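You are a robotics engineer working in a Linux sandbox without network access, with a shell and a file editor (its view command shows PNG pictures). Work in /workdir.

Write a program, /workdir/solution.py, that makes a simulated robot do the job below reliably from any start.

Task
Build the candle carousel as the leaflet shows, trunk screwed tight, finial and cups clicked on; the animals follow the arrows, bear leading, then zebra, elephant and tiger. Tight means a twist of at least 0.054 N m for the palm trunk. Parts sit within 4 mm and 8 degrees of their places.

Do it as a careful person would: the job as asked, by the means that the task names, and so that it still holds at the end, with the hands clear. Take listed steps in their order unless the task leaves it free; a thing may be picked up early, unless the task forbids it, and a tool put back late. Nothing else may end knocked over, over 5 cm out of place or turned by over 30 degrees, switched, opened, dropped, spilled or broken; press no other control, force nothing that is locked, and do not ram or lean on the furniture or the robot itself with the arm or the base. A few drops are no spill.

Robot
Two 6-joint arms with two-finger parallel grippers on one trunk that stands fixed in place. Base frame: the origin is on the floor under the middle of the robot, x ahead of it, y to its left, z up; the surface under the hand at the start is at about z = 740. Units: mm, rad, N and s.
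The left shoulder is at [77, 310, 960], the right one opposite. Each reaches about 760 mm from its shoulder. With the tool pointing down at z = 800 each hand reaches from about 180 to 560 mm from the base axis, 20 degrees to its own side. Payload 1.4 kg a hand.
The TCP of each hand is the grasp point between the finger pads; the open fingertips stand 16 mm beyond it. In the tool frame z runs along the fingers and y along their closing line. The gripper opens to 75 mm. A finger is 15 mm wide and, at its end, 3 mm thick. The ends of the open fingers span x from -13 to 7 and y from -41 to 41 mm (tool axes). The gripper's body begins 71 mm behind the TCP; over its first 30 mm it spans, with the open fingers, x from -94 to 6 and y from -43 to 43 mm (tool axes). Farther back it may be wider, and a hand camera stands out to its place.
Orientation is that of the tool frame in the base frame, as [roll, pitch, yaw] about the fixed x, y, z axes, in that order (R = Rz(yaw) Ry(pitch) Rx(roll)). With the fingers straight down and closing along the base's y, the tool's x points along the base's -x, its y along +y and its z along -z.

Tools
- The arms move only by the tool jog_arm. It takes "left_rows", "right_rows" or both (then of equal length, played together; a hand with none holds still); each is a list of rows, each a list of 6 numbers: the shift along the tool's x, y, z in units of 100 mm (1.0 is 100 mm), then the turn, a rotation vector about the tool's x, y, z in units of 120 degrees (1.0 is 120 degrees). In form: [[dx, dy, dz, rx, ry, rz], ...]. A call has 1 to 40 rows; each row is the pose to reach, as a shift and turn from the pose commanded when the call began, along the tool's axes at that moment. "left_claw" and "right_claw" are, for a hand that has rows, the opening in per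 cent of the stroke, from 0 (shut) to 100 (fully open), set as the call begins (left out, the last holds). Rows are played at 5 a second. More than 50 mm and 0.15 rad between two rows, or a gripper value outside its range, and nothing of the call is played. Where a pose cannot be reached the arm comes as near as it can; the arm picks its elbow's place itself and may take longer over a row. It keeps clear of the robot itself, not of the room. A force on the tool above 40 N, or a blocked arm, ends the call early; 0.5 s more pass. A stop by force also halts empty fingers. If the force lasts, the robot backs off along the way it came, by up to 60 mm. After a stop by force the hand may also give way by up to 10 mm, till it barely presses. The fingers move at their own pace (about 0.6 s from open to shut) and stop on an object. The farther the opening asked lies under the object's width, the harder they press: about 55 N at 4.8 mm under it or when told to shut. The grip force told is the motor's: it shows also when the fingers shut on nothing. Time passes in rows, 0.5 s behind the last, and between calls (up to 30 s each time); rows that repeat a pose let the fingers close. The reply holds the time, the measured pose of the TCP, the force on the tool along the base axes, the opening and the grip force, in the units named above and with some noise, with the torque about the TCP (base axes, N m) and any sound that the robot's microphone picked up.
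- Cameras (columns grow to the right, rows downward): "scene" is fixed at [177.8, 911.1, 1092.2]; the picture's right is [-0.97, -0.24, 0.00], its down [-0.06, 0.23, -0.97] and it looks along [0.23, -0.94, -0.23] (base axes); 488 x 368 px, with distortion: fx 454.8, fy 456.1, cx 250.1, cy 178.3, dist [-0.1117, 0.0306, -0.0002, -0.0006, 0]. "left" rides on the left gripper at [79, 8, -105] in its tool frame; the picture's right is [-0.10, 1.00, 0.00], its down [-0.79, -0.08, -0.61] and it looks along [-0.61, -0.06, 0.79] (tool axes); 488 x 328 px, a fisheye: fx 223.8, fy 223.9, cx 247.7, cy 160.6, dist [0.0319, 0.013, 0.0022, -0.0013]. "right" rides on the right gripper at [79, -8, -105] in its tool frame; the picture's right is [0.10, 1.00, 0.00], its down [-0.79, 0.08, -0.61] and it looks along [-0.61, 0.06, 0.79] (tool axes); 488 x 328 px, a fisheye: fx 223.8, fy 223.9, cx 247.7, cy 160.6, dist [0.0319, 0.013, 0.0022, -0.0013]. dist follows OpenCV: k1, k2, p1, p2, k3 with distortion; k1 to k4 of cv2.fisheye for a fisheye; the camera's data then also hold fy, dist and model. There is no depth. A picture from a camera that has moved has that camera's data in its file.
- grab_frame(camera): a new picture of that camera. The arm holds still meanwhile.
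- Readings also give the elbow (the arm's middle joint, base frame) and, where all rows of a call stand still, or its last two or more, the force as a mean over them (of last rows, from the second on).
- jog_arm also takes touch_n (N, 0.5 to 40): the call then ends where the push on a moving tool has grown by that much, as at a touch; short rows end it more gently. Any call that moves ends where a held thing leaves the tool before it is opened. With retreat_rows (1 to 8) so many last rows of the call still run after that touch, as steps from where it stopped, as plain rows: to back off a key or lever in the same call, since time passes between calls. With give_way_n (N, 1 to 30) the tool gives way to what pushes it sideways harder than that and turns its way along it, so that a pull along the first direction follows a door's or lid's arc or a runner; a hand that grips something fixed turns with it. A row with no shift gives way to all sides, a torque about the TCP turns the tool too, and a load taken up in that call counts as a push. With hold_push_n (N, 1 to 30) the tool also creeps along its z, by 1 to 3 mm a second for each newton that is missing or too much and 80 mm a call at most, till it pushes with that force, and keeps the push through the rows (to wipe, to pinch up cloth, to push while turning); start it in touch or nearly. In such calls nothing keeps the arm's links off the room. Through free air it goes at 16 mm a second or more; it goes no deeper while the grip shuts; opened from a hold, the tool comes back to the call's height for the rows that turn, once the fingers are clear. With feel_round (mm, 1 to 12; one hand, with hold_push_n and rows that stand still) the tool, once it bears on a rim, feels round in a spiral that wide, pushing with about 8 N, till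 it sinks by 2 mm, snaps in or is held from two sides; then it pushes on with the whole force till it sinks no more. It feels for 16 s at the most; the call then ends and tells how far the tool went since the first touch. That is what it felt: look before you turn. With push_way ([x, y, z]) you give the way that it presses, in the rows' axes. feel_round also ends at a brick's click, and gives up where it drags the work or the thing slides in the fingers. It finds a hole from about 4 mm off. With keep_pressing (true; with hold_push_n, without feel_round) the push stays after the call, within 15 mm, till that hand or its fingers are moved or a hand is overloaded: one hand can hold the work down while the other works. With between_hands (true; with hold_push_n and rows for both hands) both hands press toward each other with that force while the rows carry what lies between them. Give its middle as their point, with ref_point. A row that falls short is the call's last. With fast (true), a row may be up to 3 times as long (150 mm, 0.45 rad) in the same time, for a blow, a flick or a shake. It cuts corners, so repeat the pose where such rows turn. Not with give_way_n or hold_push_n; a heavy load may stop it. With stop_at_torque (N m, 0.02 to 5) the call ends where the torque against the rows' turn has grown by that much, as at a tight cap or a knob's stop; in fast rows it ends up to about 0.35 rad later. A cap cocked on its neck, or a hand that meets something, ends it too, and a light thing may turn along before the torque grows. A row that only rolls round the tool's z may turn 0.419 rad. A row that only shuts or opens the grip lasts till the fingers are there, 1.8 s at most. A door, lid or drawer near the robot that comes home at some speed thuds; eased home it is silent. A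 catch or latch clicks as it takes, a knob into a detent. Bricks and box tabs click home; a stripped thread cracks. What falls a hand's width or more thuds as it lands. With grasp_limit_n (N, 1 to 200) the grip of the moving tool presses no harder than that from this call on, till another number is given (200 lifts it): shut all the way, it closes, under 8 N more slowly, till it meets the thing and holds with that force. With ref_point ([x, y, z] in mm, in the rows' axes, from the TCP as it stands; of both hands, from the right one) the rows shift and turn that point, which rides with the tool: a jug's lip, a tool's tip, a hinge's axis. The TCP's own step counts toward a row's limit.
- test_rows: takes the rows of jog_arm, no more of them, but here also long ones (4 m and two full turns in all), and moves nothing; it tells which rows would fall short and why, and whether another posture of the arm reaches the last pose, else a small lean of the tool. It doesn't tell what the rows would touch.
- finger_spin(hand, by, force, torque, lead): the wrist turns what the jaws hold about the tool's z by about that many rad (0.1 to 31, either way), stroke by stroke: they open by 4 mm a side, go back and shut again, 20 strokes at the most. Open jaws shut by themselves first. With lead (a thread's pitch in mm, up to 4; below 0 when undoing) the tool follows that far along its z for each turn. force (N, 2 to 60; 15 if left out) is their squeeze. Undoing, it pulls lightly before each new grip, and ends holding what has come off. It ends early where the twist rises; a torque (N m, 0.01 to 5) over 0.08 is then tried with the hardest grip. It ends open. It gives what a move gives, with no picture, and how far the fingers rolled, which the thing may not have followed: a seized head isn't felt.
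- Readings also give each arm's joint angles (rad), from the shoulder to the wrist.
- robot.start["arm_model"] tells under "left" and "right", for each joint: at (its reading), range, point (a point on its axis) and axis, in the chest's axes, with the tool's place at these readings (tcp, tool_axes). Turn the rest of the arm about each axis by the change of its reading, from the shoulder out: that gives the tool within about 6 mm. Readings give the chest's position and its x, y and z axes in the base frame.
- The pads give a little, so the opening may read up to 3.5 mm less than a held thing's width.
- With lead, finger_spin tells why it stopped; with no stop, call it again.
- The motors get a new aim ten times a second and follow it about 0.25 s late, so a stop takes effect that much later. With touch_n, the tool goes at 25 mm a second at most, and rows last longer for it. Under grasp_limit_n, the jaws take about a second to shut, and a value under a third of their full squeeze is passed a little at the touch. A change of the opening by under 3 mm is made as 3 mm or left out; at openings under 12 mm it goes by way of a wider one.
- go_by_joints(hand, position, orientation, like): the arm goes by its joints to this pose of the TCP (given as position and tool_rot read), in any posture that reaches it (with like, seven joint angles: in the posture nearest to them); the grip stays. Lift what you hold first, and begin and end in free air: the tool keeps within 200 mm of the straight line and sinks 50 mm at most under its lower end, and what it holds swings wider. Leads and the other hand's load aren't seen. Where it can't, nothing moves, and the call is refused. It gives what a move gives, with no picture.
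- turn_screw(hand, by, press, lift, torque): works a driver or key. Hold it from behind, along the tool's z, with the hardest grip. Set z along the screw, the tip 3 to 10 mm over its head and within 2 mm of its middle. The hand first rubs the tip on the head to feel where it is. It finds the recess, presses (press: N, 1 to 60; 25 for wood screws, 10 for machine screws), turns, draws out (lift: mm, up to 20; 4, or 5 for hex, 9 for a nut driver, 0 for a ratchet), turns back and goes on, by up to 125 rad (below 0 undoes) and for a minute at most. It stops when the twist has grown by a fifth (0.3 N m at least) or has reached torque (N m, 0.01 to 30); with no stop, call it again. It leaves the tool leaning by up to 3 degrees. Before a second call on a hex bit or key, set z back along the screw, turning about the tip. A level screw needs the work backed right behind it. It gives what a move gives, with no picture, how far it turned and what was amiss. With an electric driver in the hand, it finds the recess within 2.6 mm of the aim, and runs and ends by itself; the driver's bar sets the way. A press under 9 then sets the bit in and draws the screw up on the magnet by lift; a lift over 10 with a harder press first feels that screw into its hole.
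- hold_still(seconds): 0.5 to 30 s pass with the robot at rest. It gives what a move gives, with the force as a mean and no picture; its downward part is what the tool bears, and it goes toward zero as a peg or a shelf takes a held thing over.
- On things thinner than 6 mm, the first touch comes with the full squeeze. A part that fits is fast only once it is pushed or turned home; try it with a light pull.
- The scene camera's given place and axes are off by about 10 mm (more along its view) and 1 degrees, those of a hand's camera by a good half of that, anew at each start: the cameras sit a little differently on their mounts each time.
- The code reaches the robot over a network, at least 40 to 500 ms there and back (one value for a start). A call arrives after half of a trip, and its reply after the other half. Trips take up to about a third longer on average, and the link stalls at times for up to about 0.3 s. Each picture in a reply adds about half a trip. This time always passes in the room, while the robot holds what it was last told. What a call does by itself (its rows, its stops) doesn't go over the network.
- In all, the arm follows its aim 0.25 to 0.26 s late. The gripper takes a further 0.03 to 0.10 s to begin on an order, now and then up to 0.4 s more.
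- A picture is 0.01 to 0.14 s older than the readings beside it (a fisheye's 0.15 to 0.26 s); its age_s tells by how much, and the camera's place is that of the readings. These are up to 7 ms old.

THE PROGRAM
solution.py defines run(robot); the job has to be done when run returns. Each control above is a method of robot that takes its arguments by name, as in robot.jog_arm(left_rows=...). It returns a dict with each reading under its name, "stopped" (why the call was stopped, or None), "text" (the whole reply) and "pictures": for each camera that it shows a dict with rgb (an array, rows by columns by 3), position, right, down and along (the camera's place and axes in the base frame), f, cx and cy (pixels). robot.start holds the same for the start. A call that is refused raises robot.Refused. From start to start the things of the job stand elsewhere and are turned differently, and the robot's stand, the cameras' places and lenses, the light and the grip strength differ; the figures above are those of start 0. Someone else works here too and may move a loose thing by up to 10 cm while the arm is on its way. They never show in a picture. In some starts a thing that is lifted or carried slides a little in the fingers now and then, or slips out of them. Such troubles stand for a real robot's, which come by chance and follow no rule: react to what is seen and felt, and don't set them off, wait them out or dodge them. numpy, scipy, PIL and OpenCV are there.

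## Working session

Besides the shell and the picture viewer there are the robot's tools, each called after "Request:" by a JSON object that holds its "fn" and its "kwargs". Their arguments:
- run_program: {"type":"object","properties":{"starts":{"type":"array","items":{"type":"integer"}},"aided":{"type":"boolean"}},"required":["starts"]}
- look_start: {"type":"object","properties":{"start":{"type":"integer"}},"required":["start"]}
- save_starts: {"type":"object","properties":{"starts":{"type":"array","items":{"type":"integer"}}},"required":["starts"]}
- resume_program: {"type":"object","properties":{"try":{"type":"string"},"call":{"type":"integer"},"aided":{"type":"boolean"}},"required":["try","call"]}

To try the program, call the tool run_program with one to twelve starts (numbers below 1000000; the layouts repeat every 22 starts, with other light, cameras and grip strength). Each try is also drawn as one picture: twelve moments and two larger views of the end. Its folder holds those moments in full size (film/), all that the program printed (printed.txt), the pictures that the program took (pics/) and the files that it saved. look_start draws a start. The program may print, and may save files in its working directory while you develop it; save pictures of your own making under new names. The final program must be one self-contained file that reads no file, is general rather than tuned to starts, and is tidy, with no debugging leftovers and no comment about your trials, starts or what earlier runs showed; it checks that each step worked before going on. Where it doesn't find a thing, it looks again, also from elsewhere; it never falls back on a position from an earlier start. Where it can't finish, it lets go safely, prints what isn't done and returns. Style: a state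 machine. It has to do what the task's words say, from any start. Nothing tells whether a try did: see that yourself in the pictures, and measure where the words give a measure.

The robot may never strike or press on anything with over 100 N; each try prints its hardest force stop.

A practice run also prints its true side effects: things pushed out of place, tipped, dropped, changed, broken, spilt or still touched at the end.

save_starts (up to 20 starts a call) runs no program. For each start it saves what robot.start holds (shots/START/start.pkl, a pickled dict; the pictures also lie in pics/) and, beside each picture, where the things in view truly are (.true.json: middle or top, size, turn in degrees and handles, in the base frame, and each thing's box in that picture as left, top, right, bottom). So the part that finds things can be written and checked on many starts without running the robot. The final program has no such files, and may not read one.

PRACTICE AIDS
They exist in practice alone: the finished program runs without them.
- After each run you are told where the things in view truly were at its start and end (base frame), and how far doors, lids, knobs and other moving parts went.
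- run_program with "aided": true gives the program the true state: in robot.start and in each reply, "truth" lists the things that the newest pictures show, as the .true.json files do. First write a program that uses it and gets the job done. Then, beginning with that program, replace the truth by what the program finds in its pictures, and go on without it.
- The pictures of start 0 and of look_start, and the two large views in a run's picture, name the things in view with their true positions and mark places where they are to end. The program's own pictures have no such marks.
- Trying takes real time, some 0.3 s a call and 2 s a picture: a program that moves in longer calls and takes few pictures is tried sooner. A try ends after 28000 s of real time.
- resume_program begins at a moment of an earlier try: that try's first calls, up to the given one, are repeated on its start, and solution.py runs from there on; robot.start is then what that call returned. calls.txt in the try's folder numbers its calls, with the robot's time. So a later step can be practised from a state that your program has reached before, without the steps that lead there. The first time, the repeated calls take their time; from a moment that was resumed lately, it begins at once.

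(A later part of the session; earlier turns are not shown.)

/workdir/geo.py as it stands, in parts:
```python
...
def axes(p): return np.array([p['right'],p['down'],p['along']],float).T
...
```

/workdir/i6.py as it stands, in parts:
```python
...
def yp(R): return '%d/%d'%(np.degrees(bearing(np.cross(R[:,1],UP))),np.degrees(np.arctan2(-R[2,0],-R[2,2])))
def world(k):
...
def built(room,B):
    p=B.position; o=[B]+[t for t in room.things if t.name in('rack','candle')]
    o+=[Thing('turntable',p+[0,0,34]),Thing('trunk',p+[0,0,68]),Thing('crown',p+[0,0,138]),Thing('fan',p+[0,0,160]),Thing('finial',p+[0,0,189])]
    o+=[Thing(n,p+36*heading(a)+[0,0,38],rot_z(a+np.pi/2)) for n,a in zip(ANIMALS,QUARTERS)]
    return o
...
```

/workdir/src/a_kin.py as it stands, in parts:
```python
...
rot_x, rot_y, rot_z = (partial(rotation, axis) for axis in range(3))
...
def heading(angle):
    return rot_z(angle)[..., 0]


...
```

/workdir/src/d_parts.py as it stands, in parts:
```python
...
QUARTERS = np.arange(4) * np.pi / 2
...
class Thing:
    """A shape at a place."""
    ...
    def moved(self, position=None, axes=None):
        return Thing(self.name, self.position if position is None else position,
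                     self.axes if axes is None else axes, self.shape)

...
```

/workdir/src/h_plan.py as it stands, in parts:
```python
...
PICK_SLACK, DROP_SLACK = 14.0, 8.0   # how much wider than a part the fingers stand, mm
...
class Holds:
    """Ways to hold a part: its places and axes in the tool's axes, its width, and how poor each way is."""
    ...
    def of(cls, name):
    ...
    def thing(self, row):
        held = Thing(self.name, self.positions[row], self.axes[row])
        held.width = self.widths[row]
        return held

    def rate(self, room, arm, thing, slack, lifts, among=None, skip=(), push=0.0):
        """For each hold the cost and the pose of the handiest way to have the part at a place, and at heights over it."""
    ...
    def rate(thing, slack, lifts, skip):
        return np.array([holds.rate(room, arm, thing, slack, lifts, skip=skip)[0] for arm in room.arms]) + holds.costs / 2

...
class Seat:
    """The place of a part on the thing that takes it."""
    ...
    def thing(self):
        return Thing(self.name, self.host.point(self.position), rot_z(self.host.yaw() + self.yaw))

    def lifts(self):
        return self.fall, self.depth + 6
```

```bash
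cd /workdir; export OMP_NUM_THREADS=1 OPENBLAS_NUM_THREADS=1; cat > i7.py <<'E'
from i6 import *
H=Holds.of('elephant')
for k in (0,1,4,11,17,19,20):
    room=world(k); B=[t for t in room.things if t.name=='base'][0]; full=built(room,B); p=B.position
    print('L%d'%k,p[:2])
    for y in (0,22.5,45,67.5):
        out=[]
        for j in range(4):
            a=np.radians(y)+QUARTERS[j]
            room.things=[t for t in full if t.name in('base','rack','candle','turntable')]+[Thing('elephant',p+36*heading(b)+[0,0,38],rot_z(b+np.pi/2)) for b in a+QUARTERS[1:]]
            seat=Seat('elephant',B.moved(axes=np.eye(3)),36*heading(a)+[0,0,38],a+np.pi/2); s=''
            for arm in room.arms:
                c,_,t=H.rate(room,arm,seat.thing(),DROP_SLACK,seat.lifts()); c=c+H.costs/2
                for face in (1,-1):
                    cc=np.where((H.axes[:,1,1]*face>0.9),c,np.inf); i=cc.argmin()
                    if np.isfinite(cc[i]) and arm.side=='right': s+='%.1f %s '%(cc[i],yp(t[i]))
            out.append('%-26s'%s)
        print('  %4.1f'%y,'|'.join(out))
E
python3 i7.py
```

```text
L0 [ 481.54 -130.61]
   0.0 0.8 90/14 2.0 -90/0       |0.3 0/14                  |1.9 -90/-10 0.6 89/5      |0.3 0/14                  
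  22.5 1.1 112/0 1.2 -67/5       |0.3 22/14                 |0.9 -67/-5 1.0 112/5      |0.3 22/14                 
  45.0 1.9 135/-10 0.8 -45/14    |0.3 44/14                 |0.6 -45/5 2.6 134/-5      |0.3 44/14                 
  67.5 0.5 -22/14                |0.4 67/10                 |0.4 -22/10                |0.5 67/14                 
L1 [ 530.7  -113.79]
   0.0 3.0 90/45                 |0.4 0/29                  |2.1 -90/-10 0.9 89/20     |0.3 0/25                  
  22.5                           |0.3 22/25                 |1.3 -67/5 1.3 112/5       |0.3 22/25                 
  45.0 3.6 135/-20 1.9 -45/45    |0.3 44/25                 |0.8 -45/20 2.6 134/0      |0.4 44/29                 
  67.5 0.7 -22/35                |0.5 67/20                 |0.5 -22/20                |0.8 67/35                 
L4 [ 569.16 -121.96]
   0.0                           |0.4 0/35                  |1.9 -90/-10 1.2 89/29     |0.3 0/29                  
  22.5                           |0.3 22/29                 |2.5 -67/14 2.5 112/0      |0.3 22/29                 
  45.0 5.8 135/-35 3.3 -45/55    |0.4 44/29                 |0.9 -45/29 3.4 134/-5     |0.5 44/35                 
  67.5 0.8 -22/40                |0.6 67/25                 |0.5 -22/25                |1.3 67/40                 
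L11 [ 382.02 -165.56]
   0.0 0.6 90/0 2.0 -90/0        |0.3 0/10                  |1.8 -90/-10 0.6 89/5      |0.3 0/10                  
  22.5 0.9 112/-5 1.0 -67/5      |0.3 22/10                 |0.9 -67/-5 0.9 112/5      |0.3 22/10                 
  45.0 1.5 135/-10 0.7 -45/5     |0.3 44/10                 |0.6 -45/0 2.1 134/0       |0.3 44/10                 
  67.5 4.9 157/-29 0.5 -22/5     |0.4 67/5                  |0.4 -22/5                 |0.4 67/5                  
L17 [582.27 -91.53]
   0.0                           |0.5 0/40                  |2.4 -90/-10 1.3 89/35     |0.4 0/29                  
  22.5                           |0.3 22/35                 |                          |0.3 22/35                 
  45.0                           |0.4 44/29                 |1.2 -45/35 3.5 134/-10    |0.5 44/35                 
  67.5 1.0 -22/45                |0.6 67/29                 |0.6 -22/29                |1.6 67/40                 
L19 [ 552.26 -115.61]
   0.0                           |0.4 0/29                  |1.8 -90/-10 1.0 89/25     |0.3 0/25                  
  22.5                           |0.3 22/29                 |1.6 -67/5 1.7 112/5       |0.3 22/29                 
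  45.0 5.1 135/-29 2.9 -45/50    |0.3 44/25                 |0.9 -45/25 3.5 134/-5     |0.4 44/29                 
  67.5 0.8 -22/35                |0.6 67/25                 |0.5 -22/25                |0.9 67/35                 
L20 [ 565.56 -121.7 ]
   0.0                           |0.4 0/35                  |2.1 -90/-10 1.3 89/29     |0.3 0/29                  
  22.5                           |0.3 22/29                 |3.4 -67/20 3.4 112/0      |0.3 22/35                 
  45.0 3.8 -45/55                |0.4 44/29                 |1.0 -45/29 3.2 134/-5     |0.5 44/35                 
  67.5 0.8 -22/40                |0.7 67/29                 |0.5 -22/29                |1.4 67/40                 
```

```bash
cd /workdir; for f in x_e14 x_e15 x_e16 x_e17 x_e18 x_e28 x_e29 x_e30; do echo "## $f"; cat src/$f.py; done; ls runs | tr '\n' ' '; tail -30 runs/020_start32/printed.txt | cut -c1-200
```

```text
## x_e14
def run(robot):
    try:
        a,b=begin(robot,'018_start32/s9'); W=X.W; T=W['turntable']; c=T.position
        R0=ori(az(a,T.position)+55,32); z=a.tcp[2]
        for i,F in enumerate([4,4,8,8,8,8,8,8,8,8,8,8,8,8]):
            a.grip(32); a.goal=a.tcp.copy(),a.goal[1]; p=c+rot_z(np.radians(-105))@(hand_for(a,c,R0)-c); a.goal=np.r_[p[:2],z],a.goal[1]
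            arc(a,c,np.radians(105),step=0.13); a.settle(1,1); a.grip(0); a.goal=np.r_[a.goal[0][:2],a.tcp[2]],a.goal[1]; y0=tr('trunk')['yaw'],tr('turntable')['yaw']
            arc(a,c,np.radians(-105),F=F); print(i,F,a.tcp-a.goal[0],a.force,a.moment*10,trs('trunk'),tr('trunk')['foot_top_z'],'turned',wrap(tr('trunk')['yaw']-y0[0],360),wrap(tr('turntable')['yaw']-y0[1],360),trs('base')); relax(a)
            mark('t%d'%i)
        look(a,'screw')
    finally: save()
## x_e15
def run(robot):
    try:
        a,b=begin(robot,'019_start32/t13'); W=X.W; T=W['turntable']; c=T.position
        R0=ori(az(a,T.position)+55,32); z=a.tcp[2]+1
        for i,F in enumerate([0,8,16,24,32,0]):
            a.grip(32); a.goal=a.tcp.copy(),a.goal[1]; p=c+rot_z(np.radians(-105))@(hand_for(a,c,R0)-c); a.goal=np.r_[p[:2],z],a.goal[1]
            arc(a,c,np.radians(105),step=0.13); a.settle(1,1); a.grip(0); a.goal=np.r_[a.goal[0][:2],a.tcp[2]],a.goal[1]; M=[]; Q=[]
            if F: a.drive(a.spaced([a.aim+give(a,a.joints,F)*k/6 for k in range(1,7)]))
            for k in range(7):
                p0,R1=a.goal; P=[(c+rot_z(x)@(p0-c),rot_z(x)@R1) for x in np.radians([-5,-10,-15])]; qs=[a.solve(*x) for x in P]; a.goal=P[-1]; r=a.drive(a.spaced([q+give(a,q,F) for q in qs])+[qs[-1]+give(a,qs[-1],F)]*3)
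                M.append(np.r_[a.force,a.moment*100,a.tcp-a.goal[0],wrap(tr('trunk')['yaw']-tr('turntable')['yaw'],360)])
            M=np.array(M); print(F,M.mean(0),'Mz',M[:,5],'rel',M[:,-1],trs('trunk'),trs('base')); relax(a); print('  after',a.tcp-a.goal[0],wrap(tr('trunk')['yaw']-tr('turntable')['yaw'],360))
            mark('u%d'%i)
        print(X.last['text'][:900])
    finally: save()
## x_e16
def rel(): return wrap(tr('trunk')['yaw']-tr('turntable')['yaw'],360)
def run(robot):
    try:
        a,b=begin(robot,'020_start32/u5'); W=X.W; T=W['turntable']; c=T.position
        a.grip(40); a.glide(a.tcp+[0,0,90],pace=25,learn=False); R=ori(az(a,c)+40,0); a.swing([*c[:2],960],R); a.glide([*c[:2],872],R); a.settle(); a.grip(0)
        Rb=ori(0,15,-48); tip=c+45*heading(np.radians(95))+[0,0,11]; p=tip-Rb@[1.5,0,15]
        b.swing(p-Rb[:,2]*70+[0,0,40],Rb,opening=0); b.glide(p+[0,0,12]-Rb[:,2]*15,Rb); b.glide(p+[0,0,5]); b.settle(1,2); b.glide(p-[0,0,2],push=-UP*8); print('left',b.tcp-p,b.force,trs('turntable')); look(a,'hold'); look(b,'hold'); call('grab_frame',camera='scene'); mark('hold')
        a.goal=np.r_[c[:2],a.tcp[2]],R
        for k in range(26):
            ang=-5 if k>3 else [3,-1,-1,-1][k]
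            p0,R1=a.goal; R1=rot_z(np.radians(ang))@R1; a.goal=p0,R1; r=a.drive([a.solve(p0,R1)]*3)
            print(k,'lag %.1f'%np.degrees(turn_between(R1,a.tool)[2]),'Mz %.2f'%a.moment[2],'rel',rel(),trs('turntable'),'L',b.force,b.tcp-p,tr('trunk')['foot_top_z'])
    finally: save()
## x_e17
def rel(): return wrap(tr('trunk')['yaw']-tr('turntable')['yaw'],360)
def run(robot):
    try:
        a,b=begin(robot,'021_start32/hold'); W=X.W; T=W['turntable']; c=T.position
        call('go_by_joints',hand='right',position=robot.start['right_position'],orientation=robot.start['right_tool_rot'],like=robot.start['right_joint angles']); a.aim=a.joints.copy(); a.goal=a.tcp.copy(),a.tool.copy(); D=[]
        def go(step,n):
            for k in range(n):
                p0,R1=a.goal; m=int(np.ceil(abs(step)/7)); Rs=[rot_z(np.radians(step*(i+1)/m))@R1 for i in range(m)]; a.goal=p0,Rs[-1]; qs=[a.solve(p0,x) for x in Rs]; a.drive(qs+qs[-1:])
                D.append([step,rel(),a.moment[2],np.degrees(turn_between(a.goal[1],a.tool)[2]),tr('turntable')['yaw'],*b.force])
        for cyc in range(3):
            go(20,3); go(4,18); go(-20,3); go(-3,24)
        go(-5,8)
        np.save('D.npy',np.array(D)); print(np.array(D)[-10:])
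    finally: save()
## x_e18
def run(robot):
    try:
        a,b=begin(robot,'020_start32/u5'); W=X.W; T=W['turntable']; c=T.position
        a.grip(40); a.held=None; a.glide(a.tcp+[0,0,100],pace=25,learn=False); W['trunk']=Thing('trunk',[*c[:2],808]); W['bear']=Thing('bear',[0,0,0])
        for k,R,h,w in (('crown',ori(35,18),17,36),('fan',ori(0,18),21,42)):
            a.swing([350,-250,965],R); pick(a,k,R,h,w,g=(0,0,5),top=850); a.glide([*a.tcp[:2],985],pace=30,learn=False)
            R=ori(az(a,c),18); S=[]; t=hand_for(a,W['trunk'].point([0,0,130]),R)
            for d in ((-20,50,20),(-10,-60,20),(0,0,25)): a.swing(t+d,R); S.append(look(a,'rod'))
            n=fit(W['trunk'],S,doubt(1,0,0.3,0.005),[held(a)]); print('trunk',n.position,n.point([0,0,130]),n.match); check(a); t=hand_for(a,n.point([0,0,130]),R)
            for o in [(2,0),(0,-2),(-2,0),(0,3)]: peck(a,t,R,offs=[o],names=[k,'trunk'])
            peck(a,t,R); sink(a,t[2]-(61 if k=='crown' else 39)); release(a,w-6,80); mark(k)
        F=W['finial']; m=np.array(tr('finial')['centre']); S=[]; R=ori(-15,5)
        for d in ((0,0,70),(-40,50,50),(-40,-50,50),(20,0,60)): b.swing(m+d+[0,0,15],R); S.append(look(b,'finial'))
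        f=max((fit(lying('finial',m,h),S,doubt(2,0.2,0.5,0.03)) for h in np.arange(16)*np.pi/8),key=lambda f:f.match); print(f.position,f.axes[:,2]*100,f.match,trs('finial'),rel()); W['finial']=f; mark('finial')
    finally: save()
## x_e28
def cups(): return [(t['centre'],t['foot_top_z'],t['tilt']) for t in X.all or [] if 'cup' in t['name']]
def run(robot):
    try:
        ws=begin(robot,'032_start32/in'); room=ws[2]; R,L=ws[:2]; B=get('base'); a=L.arm
        p=a.tcp.copy(); axes=a.tool
        for F,n,hold,opt in ((11,2,8,{}),(14,1,6,{}),(18,1,6,{}),(14,1,4,dict(hold_push_n=1)),(20,1,4,dict(hold_push_n=10)),(28,1,4,dict(hold_push_n=18))):
          q=a.true_joints.copy(); base=a.joints.copy(); g=a.give(q,-F*UP); t0=X.last['t']; r={}
          if opt: opt['push_way']=(forward(a.side,a.aim)[1].T@-UP).tolist()
          print('--',F,opt,'rows',len(in_steps(a.side,np.array([a.aim,base+g]),45,0.14)),'dist %.0f'%norm(forward(a.side,base+g)[0]-forward(a.side,base)[0]))
          try:
              r=a.drive(np.r_[np.linspace(a.aim,base+g,n+1)[1:],[base+g]*hold],**opt); print(((a.aim-a.joints)*1e3).round(),a.tcp-p,a.force,cups(),[e for e in extra(r) if 'so far' not in e])
          except Trouble as e: print(a.tcp-p,a.force,cups())
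          print('dt %.1f'%(X.last['t']-t0))
          if X.last.get('heard'): break
          a.anchor(*forward(a.side,a.joints)) if opt else a.relax(); a.glide(p,axes,learn=False)
        a.look(); print(cups())
    finally: save()
## x_e29
def run(robot):
    try:
        ws=begin(robot,'043_start32/turned'); room=ws[2]; R,L=ws[:2]; B=get('base'); a=L.arm
        a.grip(0); print(a.tcp,yp(a.tool),a.force,a.width); p=a.tcp.copy(); R0=a.tool.copy()
        for k in range(1,5):
            a.glide(p+k*25*heading(np.radians(240+4*k)),rot_z(0.15*k)@R0,pace=6,learn=False); a.look()
            print(a.tcp-p,a.tcp-a.goal[0],np.degrees(turn_between(a.goal[1],a.tool)),a.force,trs('base'),trs('turntable'),trs('fan'))
        a.relax(); a.grip(26); a.glide(a.tcp-50*a.tool[:,2]); a.look()
        print(trs('base')); mark('turned')
    finally: save()
## x_e30
def run(robot):
    ws=begin(robot,'014_start32/cal'); room=ws[2]; R,L=ws[:2]
    for w in (R,L): w.arm.anchor(np.array([330,SHOULDER[w.arm.side][1],1000.]),ori(0,10))
    rng=np.random.default_rng(1); out=[]
    def ok(a,q):
        o,A=forward(a.side,a.aim); P,T=forward(a.side,np.array([q])); rows=np.c_[(P-o)@A/100,turn_between(np.eye(3),A.T@T)/np.radians(120)]
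        t=robot.test_rows(**{a.side+'_rows':rows.tolist()})['text']; return t
    while len(out)<70:
        a=(R,L)[rng.integers(2)].arm; y=rng.uniform(-330,200); z=rng.uniform(560,800); T=ori(rng.uniform(-90,90),rng.uniform(-5,55))
        xs=np.arange(120,420,4.); Q,reach=inverse(a.side,np.c_[xs,xs*0+y,xs*0+z],T[None]); good=(reach>5)&(travel_left(Q)>0.06)
        if not good[:55].all(): continue
        lo,hi=0,54
        t=ok(a,Q[hi])
        if 'body' in t: out.append((a.side,Q[hi],'far')); continue
        while hi-lo>1:
            m=(lo+hi)//2; t=ok(a,Q[m])
            if 'body' in t: lo=m
            else: hi=m
        out.append((a.side,Q[hi],hi))
    print(t); pickle.dump(out,open('body.pkl','wb'))
002_start1 004_start0 005_start18 005_start8 006_start11 006_start17 006_start4 007_start11 008_start10 009_start10 010_start3 011_start10 012_start10 013_start10 014_start32 015_start32 016_start32 017_start32 018_start32 019_start32 020_start32 021_start32 022_start32 023_start32 024_start32 025_start32 026_start32 027_start32 028_start32 029_start32 030_start32 031_start32 032_start32 033_start32 034_start32 035_start32 036_start32 037_start32 038_start32 039_start32 040_start44 040_start45 040_start46 040_start47 040_start48 040_start49 040_start50 040_start51 040_start52 040_start53 040_start54 041_start55 041_start56 041_start57 041_start58 041_start59 041_start60 041_start61 041_start62 041_start63 041_start64 041_start65 042_start32 043_start32 044_start32 045_start61    [430 jog_arm] stopped in row 10 (right hand): the arm was blocked; the commanded pose is now the measured one []
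   [431 jog_arm] stopped in row 10 (right hand): the arm was blocked; the commanded pose is now the measured one []
   [432 jog_arm] stopped in row 10 (right hand): the arm was blocked; the commanded pose is now the measured one []
32 [ 0.5 -0.3  5.4 -5.4 -1.   0.  -4.9 -0.6 -6.8 15.9] Mz [-1. -1. -5.  0.  0.  2.  5.] rel [16. 16. 16. 16. 16. 15. 16.] trunk[429, -116, 873] y-99 T2 base[432, -115, 770] y-90 T0
  after [-7.3  2.5 -6.8] 16.0
MARK u4 434
0 [-0.2 -0.9  3.8 -6.9 -3.   3.  -1.6 -0.3 -1.8 15.9] Mz [6. 2. 2. 2. 3. 2. 4.] rel [15. 16. 16. 16. 16. 16. 16.] trunk[434, -117, 873] y156 T1 base[432, -115, 770] y-90 T0
  after [-2.2  1.1 -2.2] 16.0
MARK u5 446
t: 704.6
left_position: [300.5, 300.2, 981.9]
left_tool_rot: [3.14, 0.173, 3.14]
left_contact_force: [0.2, -0.3, -0.5]
left_moment: [0.01, 0.0, -0.01]
left_width: 75.1
left_grasp_force: 0.0
left_joint angles: [0.0, -0.113, 0.0, 1.909, 1.171, 1.573, -0.002]
left_elbow: [50.1, 300.1, 1221.9]
right_position: [432.6, -109.0, 868.0]
right_tool_rot: [3.107, 0.562, 2.733]
right_contact_force: [-0.6, 0.4, 3.8]
right_moment: [-0.02, -0.03, 0.04]
right_width: 16.7
right_grasp_force: 60.9
right_joint angles: [0.567, 0.41, 0.0, 1.813, 0.548, 2.005, 0.883]
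right_elbow: [166.0, -232.9, 1201.9]
right joints allow a turn about the tool's z of: [1.047, -3.142]
chest position: [-0.1, -0.0, 960.0]
chest axes: [[1.0, 0.0, 0.0], [0.0, 1.0, 0.0], [0.0, 0.0, 1.0]]
stops so far: 6
```

```bash
cd /workdir; grep -v "^   \[" runs/019_start32/printed.txt | grep -v MARK | cut -c1-190 | head -20; grep -v "^   \[" runs/020_start32/printed.txt | head -12 | cut -c1-230; cat runs/028_start32/printed.txt | cut -c1-200 | head -14; grep -rh "stopped in\|left the\|slip" runs/*/printed.txt | sed 's/.*\] //' | sed 's/[0-9]\+/N/g' | cut -c1-170 | sort | uniq -c | sort -rn | head; ls runs/028_start32 runs/041_start61
```

```text
0 4 [-1.5  0.2 -1.1] [1.3 0.4 2.6] [-0.3  0.3  0.9] trunk[433, -117, 875] y-29 T1 [810.0, 940.0] turned -105.0 -3.0 base[433, -115, 770] y-90 T0
1 4 [-0.2 -0.6 -1. ] [-0.6 -1.2  2.2] [ 0.5 -0.8  0.3] trunk[434, -116, 875] y-133 T1 [810.0, 940.0] turned -104.0 -2.0 base[433, -115, 770] y-90 T0
2 8 [-1.7 -0.9 -2.3] [-0.5 -1.   4.5] [ 0.3 -0.7  0.4] trunk[433, -116, 875] y122 T1 [809.0, 940.0] turned -105.0 -1.0 base[433, -115, 770] y-90 T0
3 8 [-1.5  0.2 -2.4] [-0.3  0.4  7.9] [0.1 0.1 0.3] trunk[433, -116, 874] y17 T0 [809.0, 939.0] turned -105.0 -1.0 base[433, -115, 770] y-90 T0
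4 8 [-1.3 -0.4 -2.2] [-0.6 -1.2  6.7] [ 0.1 -0.6  0.3] trunk[433, -116, 874] y-88 T1 [809.0, 939.0] turned -105.0 -1.0 base[433, -115, 770] y-90 T0
5 8 [-1.4 -0.6 -1.9] [-0.5 -0.3  6.4] [-0.1 -0.8  0.3] trunk[434, -116, 874] y167 T0 [809.0, 939.0] turned -105.0 -1.0 base[433, -115, 770] y-90 T0
6 8 [-1.6  0.1 -2.2] [-0.2  0.5  4.6] [ 0.5 -0.9  0.2] trunk[433, -116, 873] y62 T0 [808.0, 938.0] turned -105.0 -1.0 base[433, -115, 770] y-90 T0
7 8 [-1.4 -0.7 -2.2] [ 0.1 -0.6  6.1] [-0.2 -0.5 -0.1] trunk[433, -116, 873] y-42 T1 [808.0, 938.0] turned -105.0 -1.0 base[433, -115, 770] y-90 T0
8 8 [-1.6 -0.5 -2. ] [-0.2  0.2  5.9] [ 0.3 -0.1  0.3] trunk[432, -116, 873] y-147 T1 [808.0, 938.0] turned -105.0 -100.0 base[433, -115, 770] y-90 T0
9 8 [-1.3  0.5 -1.4] [ 0.  -0.5  6.5] [ 0.4 -0.8  0.1] trunk[434, -115, 873] y108 T0 [808.0, 938.0] turned -105.0 -104.0 base[433, -115, 770] y-90 T0
10 8 [-1.4 -0.  -1.4] [-0.4  0.3  6.5] [ 0.  -0.8 -0.1] trunk[434, -116, 873] y3 T1 [808.0, 938.0] turned -105.0 -105.0 base[433, -115, 770] y-90 T0
11 8 [-1.8  0.4 -1.9] [ 0.3 -0.6  5. ] [ 0.6 -0.8  0.3] trunk[433, -116, 873] y-101 T0 [808.0, 938.0] turned -105.0 -104.0 base[433, -115, 770] y-90 T0
12 8 [-2.2 -0.  -1.7] [ 0.1 -0.6  6.1] [-0.3 -0.3  0.1] trunk[432, -116, 873] y154 T1 [808.0, 938.0] turned -105.0 -105.0 base[433, -115, 770] y-90 T0
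13 8 [-1.3 -1.2 -1.9] [0.1 0.3 6.4] [ 0.2 -0.1 -0.1] trunk[433, -116, 873] y49 T0 [808.0, 938.0] turned -105.0 -105.0 base[433, -115, 770] y-90 T0
0 [-0.3 -0.   0.3  2.1 -0.3  0.9  0.8 -0.7 -0.1 33.1] Mz [-1.  0.  1.  1.  1. -1.  5.] rel [33. 33. 33. 33. 33. 34. 33.] trunk[434, -116, 873] y-55 T1 base[433, -115, 770] y-90 T0
  after [ 0.7 -1.1  0.2] 33.0
MARK u0 386
8 [ 0.9  0.2  7.2  1.4 -4.   4.4 -1.4 -1.  -1.4 32.6] Mz [1. 6. 5. 6. 5. 3. 5.] rel [33. 33. 32. 33. 32. 33. 32.] trunk[433, -116, 873] y-160 T1 base[433, -115, 770] y-90 T0
  after [-0.2 -0.2  0.4] 32.0
MARK u1 398
16 [ 1.9  0.6 13.9 -0.1 -1.6  4.6 -5.  -1.9 -3.7 23.6] Mz [ 5.  3.  8.  5.  8.  4. -1.] rel [25. 25. 23. 23. 23. 23. 23.] trunk[433, -116, 873] y96 T1 base[433, -115, 770] y-90 T0
  after [-1.1 -0.5  0.5] 22.0
MARK u2 410
24 [ 2.6  1.6 20.2 -0.6 -1.9  3.4 -8.9 -2.9 -7.4 15.9] Mz [5. 7. 4. 0. 4. 2. 2.] rel [15. 16. 16. 16. 16. 16. 16.] trunk[431, -116, 873] y-8 T1 base[433, -115, 770] y-90 T0
  after [-2.7 -0.2 -0.8] 16.0
MARK u3 422
19.0 finial[432, -115, 943] y116 T0
MARK gripped 601
4 [-0.8 -0.8 -1. ] [ 0.2 -0.1 -0.2] [1.6 0.3 3.9] finial[432, -115, 943] y116 T0 base[432, -115, 770] y-90 T0 ['stops so far: 6']
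8 [-0.8 -0.8 -1. ] [ 0.2 -0.1 -0.2] [-0.3 -0.1  5.2] finial[432, -115, 943] y116 T0 base[432, -115, 770] y-90 T0 ['stops so far: 6']
12 [-0.8  0.2 -1.8] [ 0.2 -0.1 -0.2] [ 0.8 -0.3 10. ] finial[432, -115, 943] y116 T0 base[432, -115, 770] y-90 T0 ['stops so far: 6']
16 [-1.7 -0.8 -3. ] [-0.2  0.3  0. ] [ 0.  -0.8 12.5] finial[431, -115, 943] y116 T0 base[432, -115, 770] y-90 T0 ['stops so far: 6']
20 [-1.3 -0.5 -4.5] [-0.2  0.4 -0.1] [-1.2  0.  16. ] finial[432, -115, 942] y116 T0 base[432, -115, 770] y-90 T0 ['heard: snap', 'stops so far: 6']
24 [-1.9 -0.9 -4.8] [-0.2  0.4 -0.1] [ 0.1 -0.1 18.8] finial[431, -115, 942] y116 T0 base[432, -115, 770] y-90 T0 ['stops so far: 6']
28 [-2.1 -0.7 -6.5] [-0.4  0.9  0. ] [-0.4 -0.2 23. ] finial[432, -115, 942] y116 T0 base[432, -115, 770] y-90 T0 ['stops so far: 6']
32 [-2.6 -1.4 -8.4] [-0.7  1.3  0. ] [ 0.9  0.3 26.7] finial[432, -115, 942] y116 T0 base[432, -115, 770] y-90 T0 ['stops so far: 6']
36 [ -2.8  -1.5 -12.1] [-1.1  2.   0. ] [ 1.3  0.6 29.4] finial[431, -115, 942] y116 T0 base[432, -115, 770] y-90 T0 ['stops so far: 6']
[-0.6 -0.3  3.4] [-0.4 -1.  -2.5] finial[431, -115, 946] y116 T0 turntable[432, -115, 800] y140 T0
MARK pressed 617
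     12 None
      6 stopped in row N (right hand): the arm was blocked; the commanded pose is now the measured one []
      4 <run_path>.Trouble: the left arm stopped: stopped in row N (left hand): the arm was blocked; the commanded pose is now the measured one
      2 snap
      1 y-N TN ["stopped in row N (right hand): the force on the tool changed by as much as was asked; the commanded pose now lies on the row's line, as far along as the tool got
      1 stopped in row N (right hand): it sank and bears again, or is held from two sides; the commanded pose is now the measured one []
      1      feel N.Ns ['the right tool went since the first touch: [-N.N, N.N, -N.N]', 'stopped in row N (right hand): it sank and bears again, or is held from two sides; the co
runs/028_start32:
cal.pkl
calls.txt
film
film.png
m_gripped.pkl
m_pressed.pkl
pics
printed.txt
shots.pkl
solution.py

runs/041_start61:
cal.pkl
calls.txt
clutter.pkl
dNone.pkl
film
film.png
found.pkl
m_toured.pkl
pics
printed.txt
shots.pkl
solution.py
```

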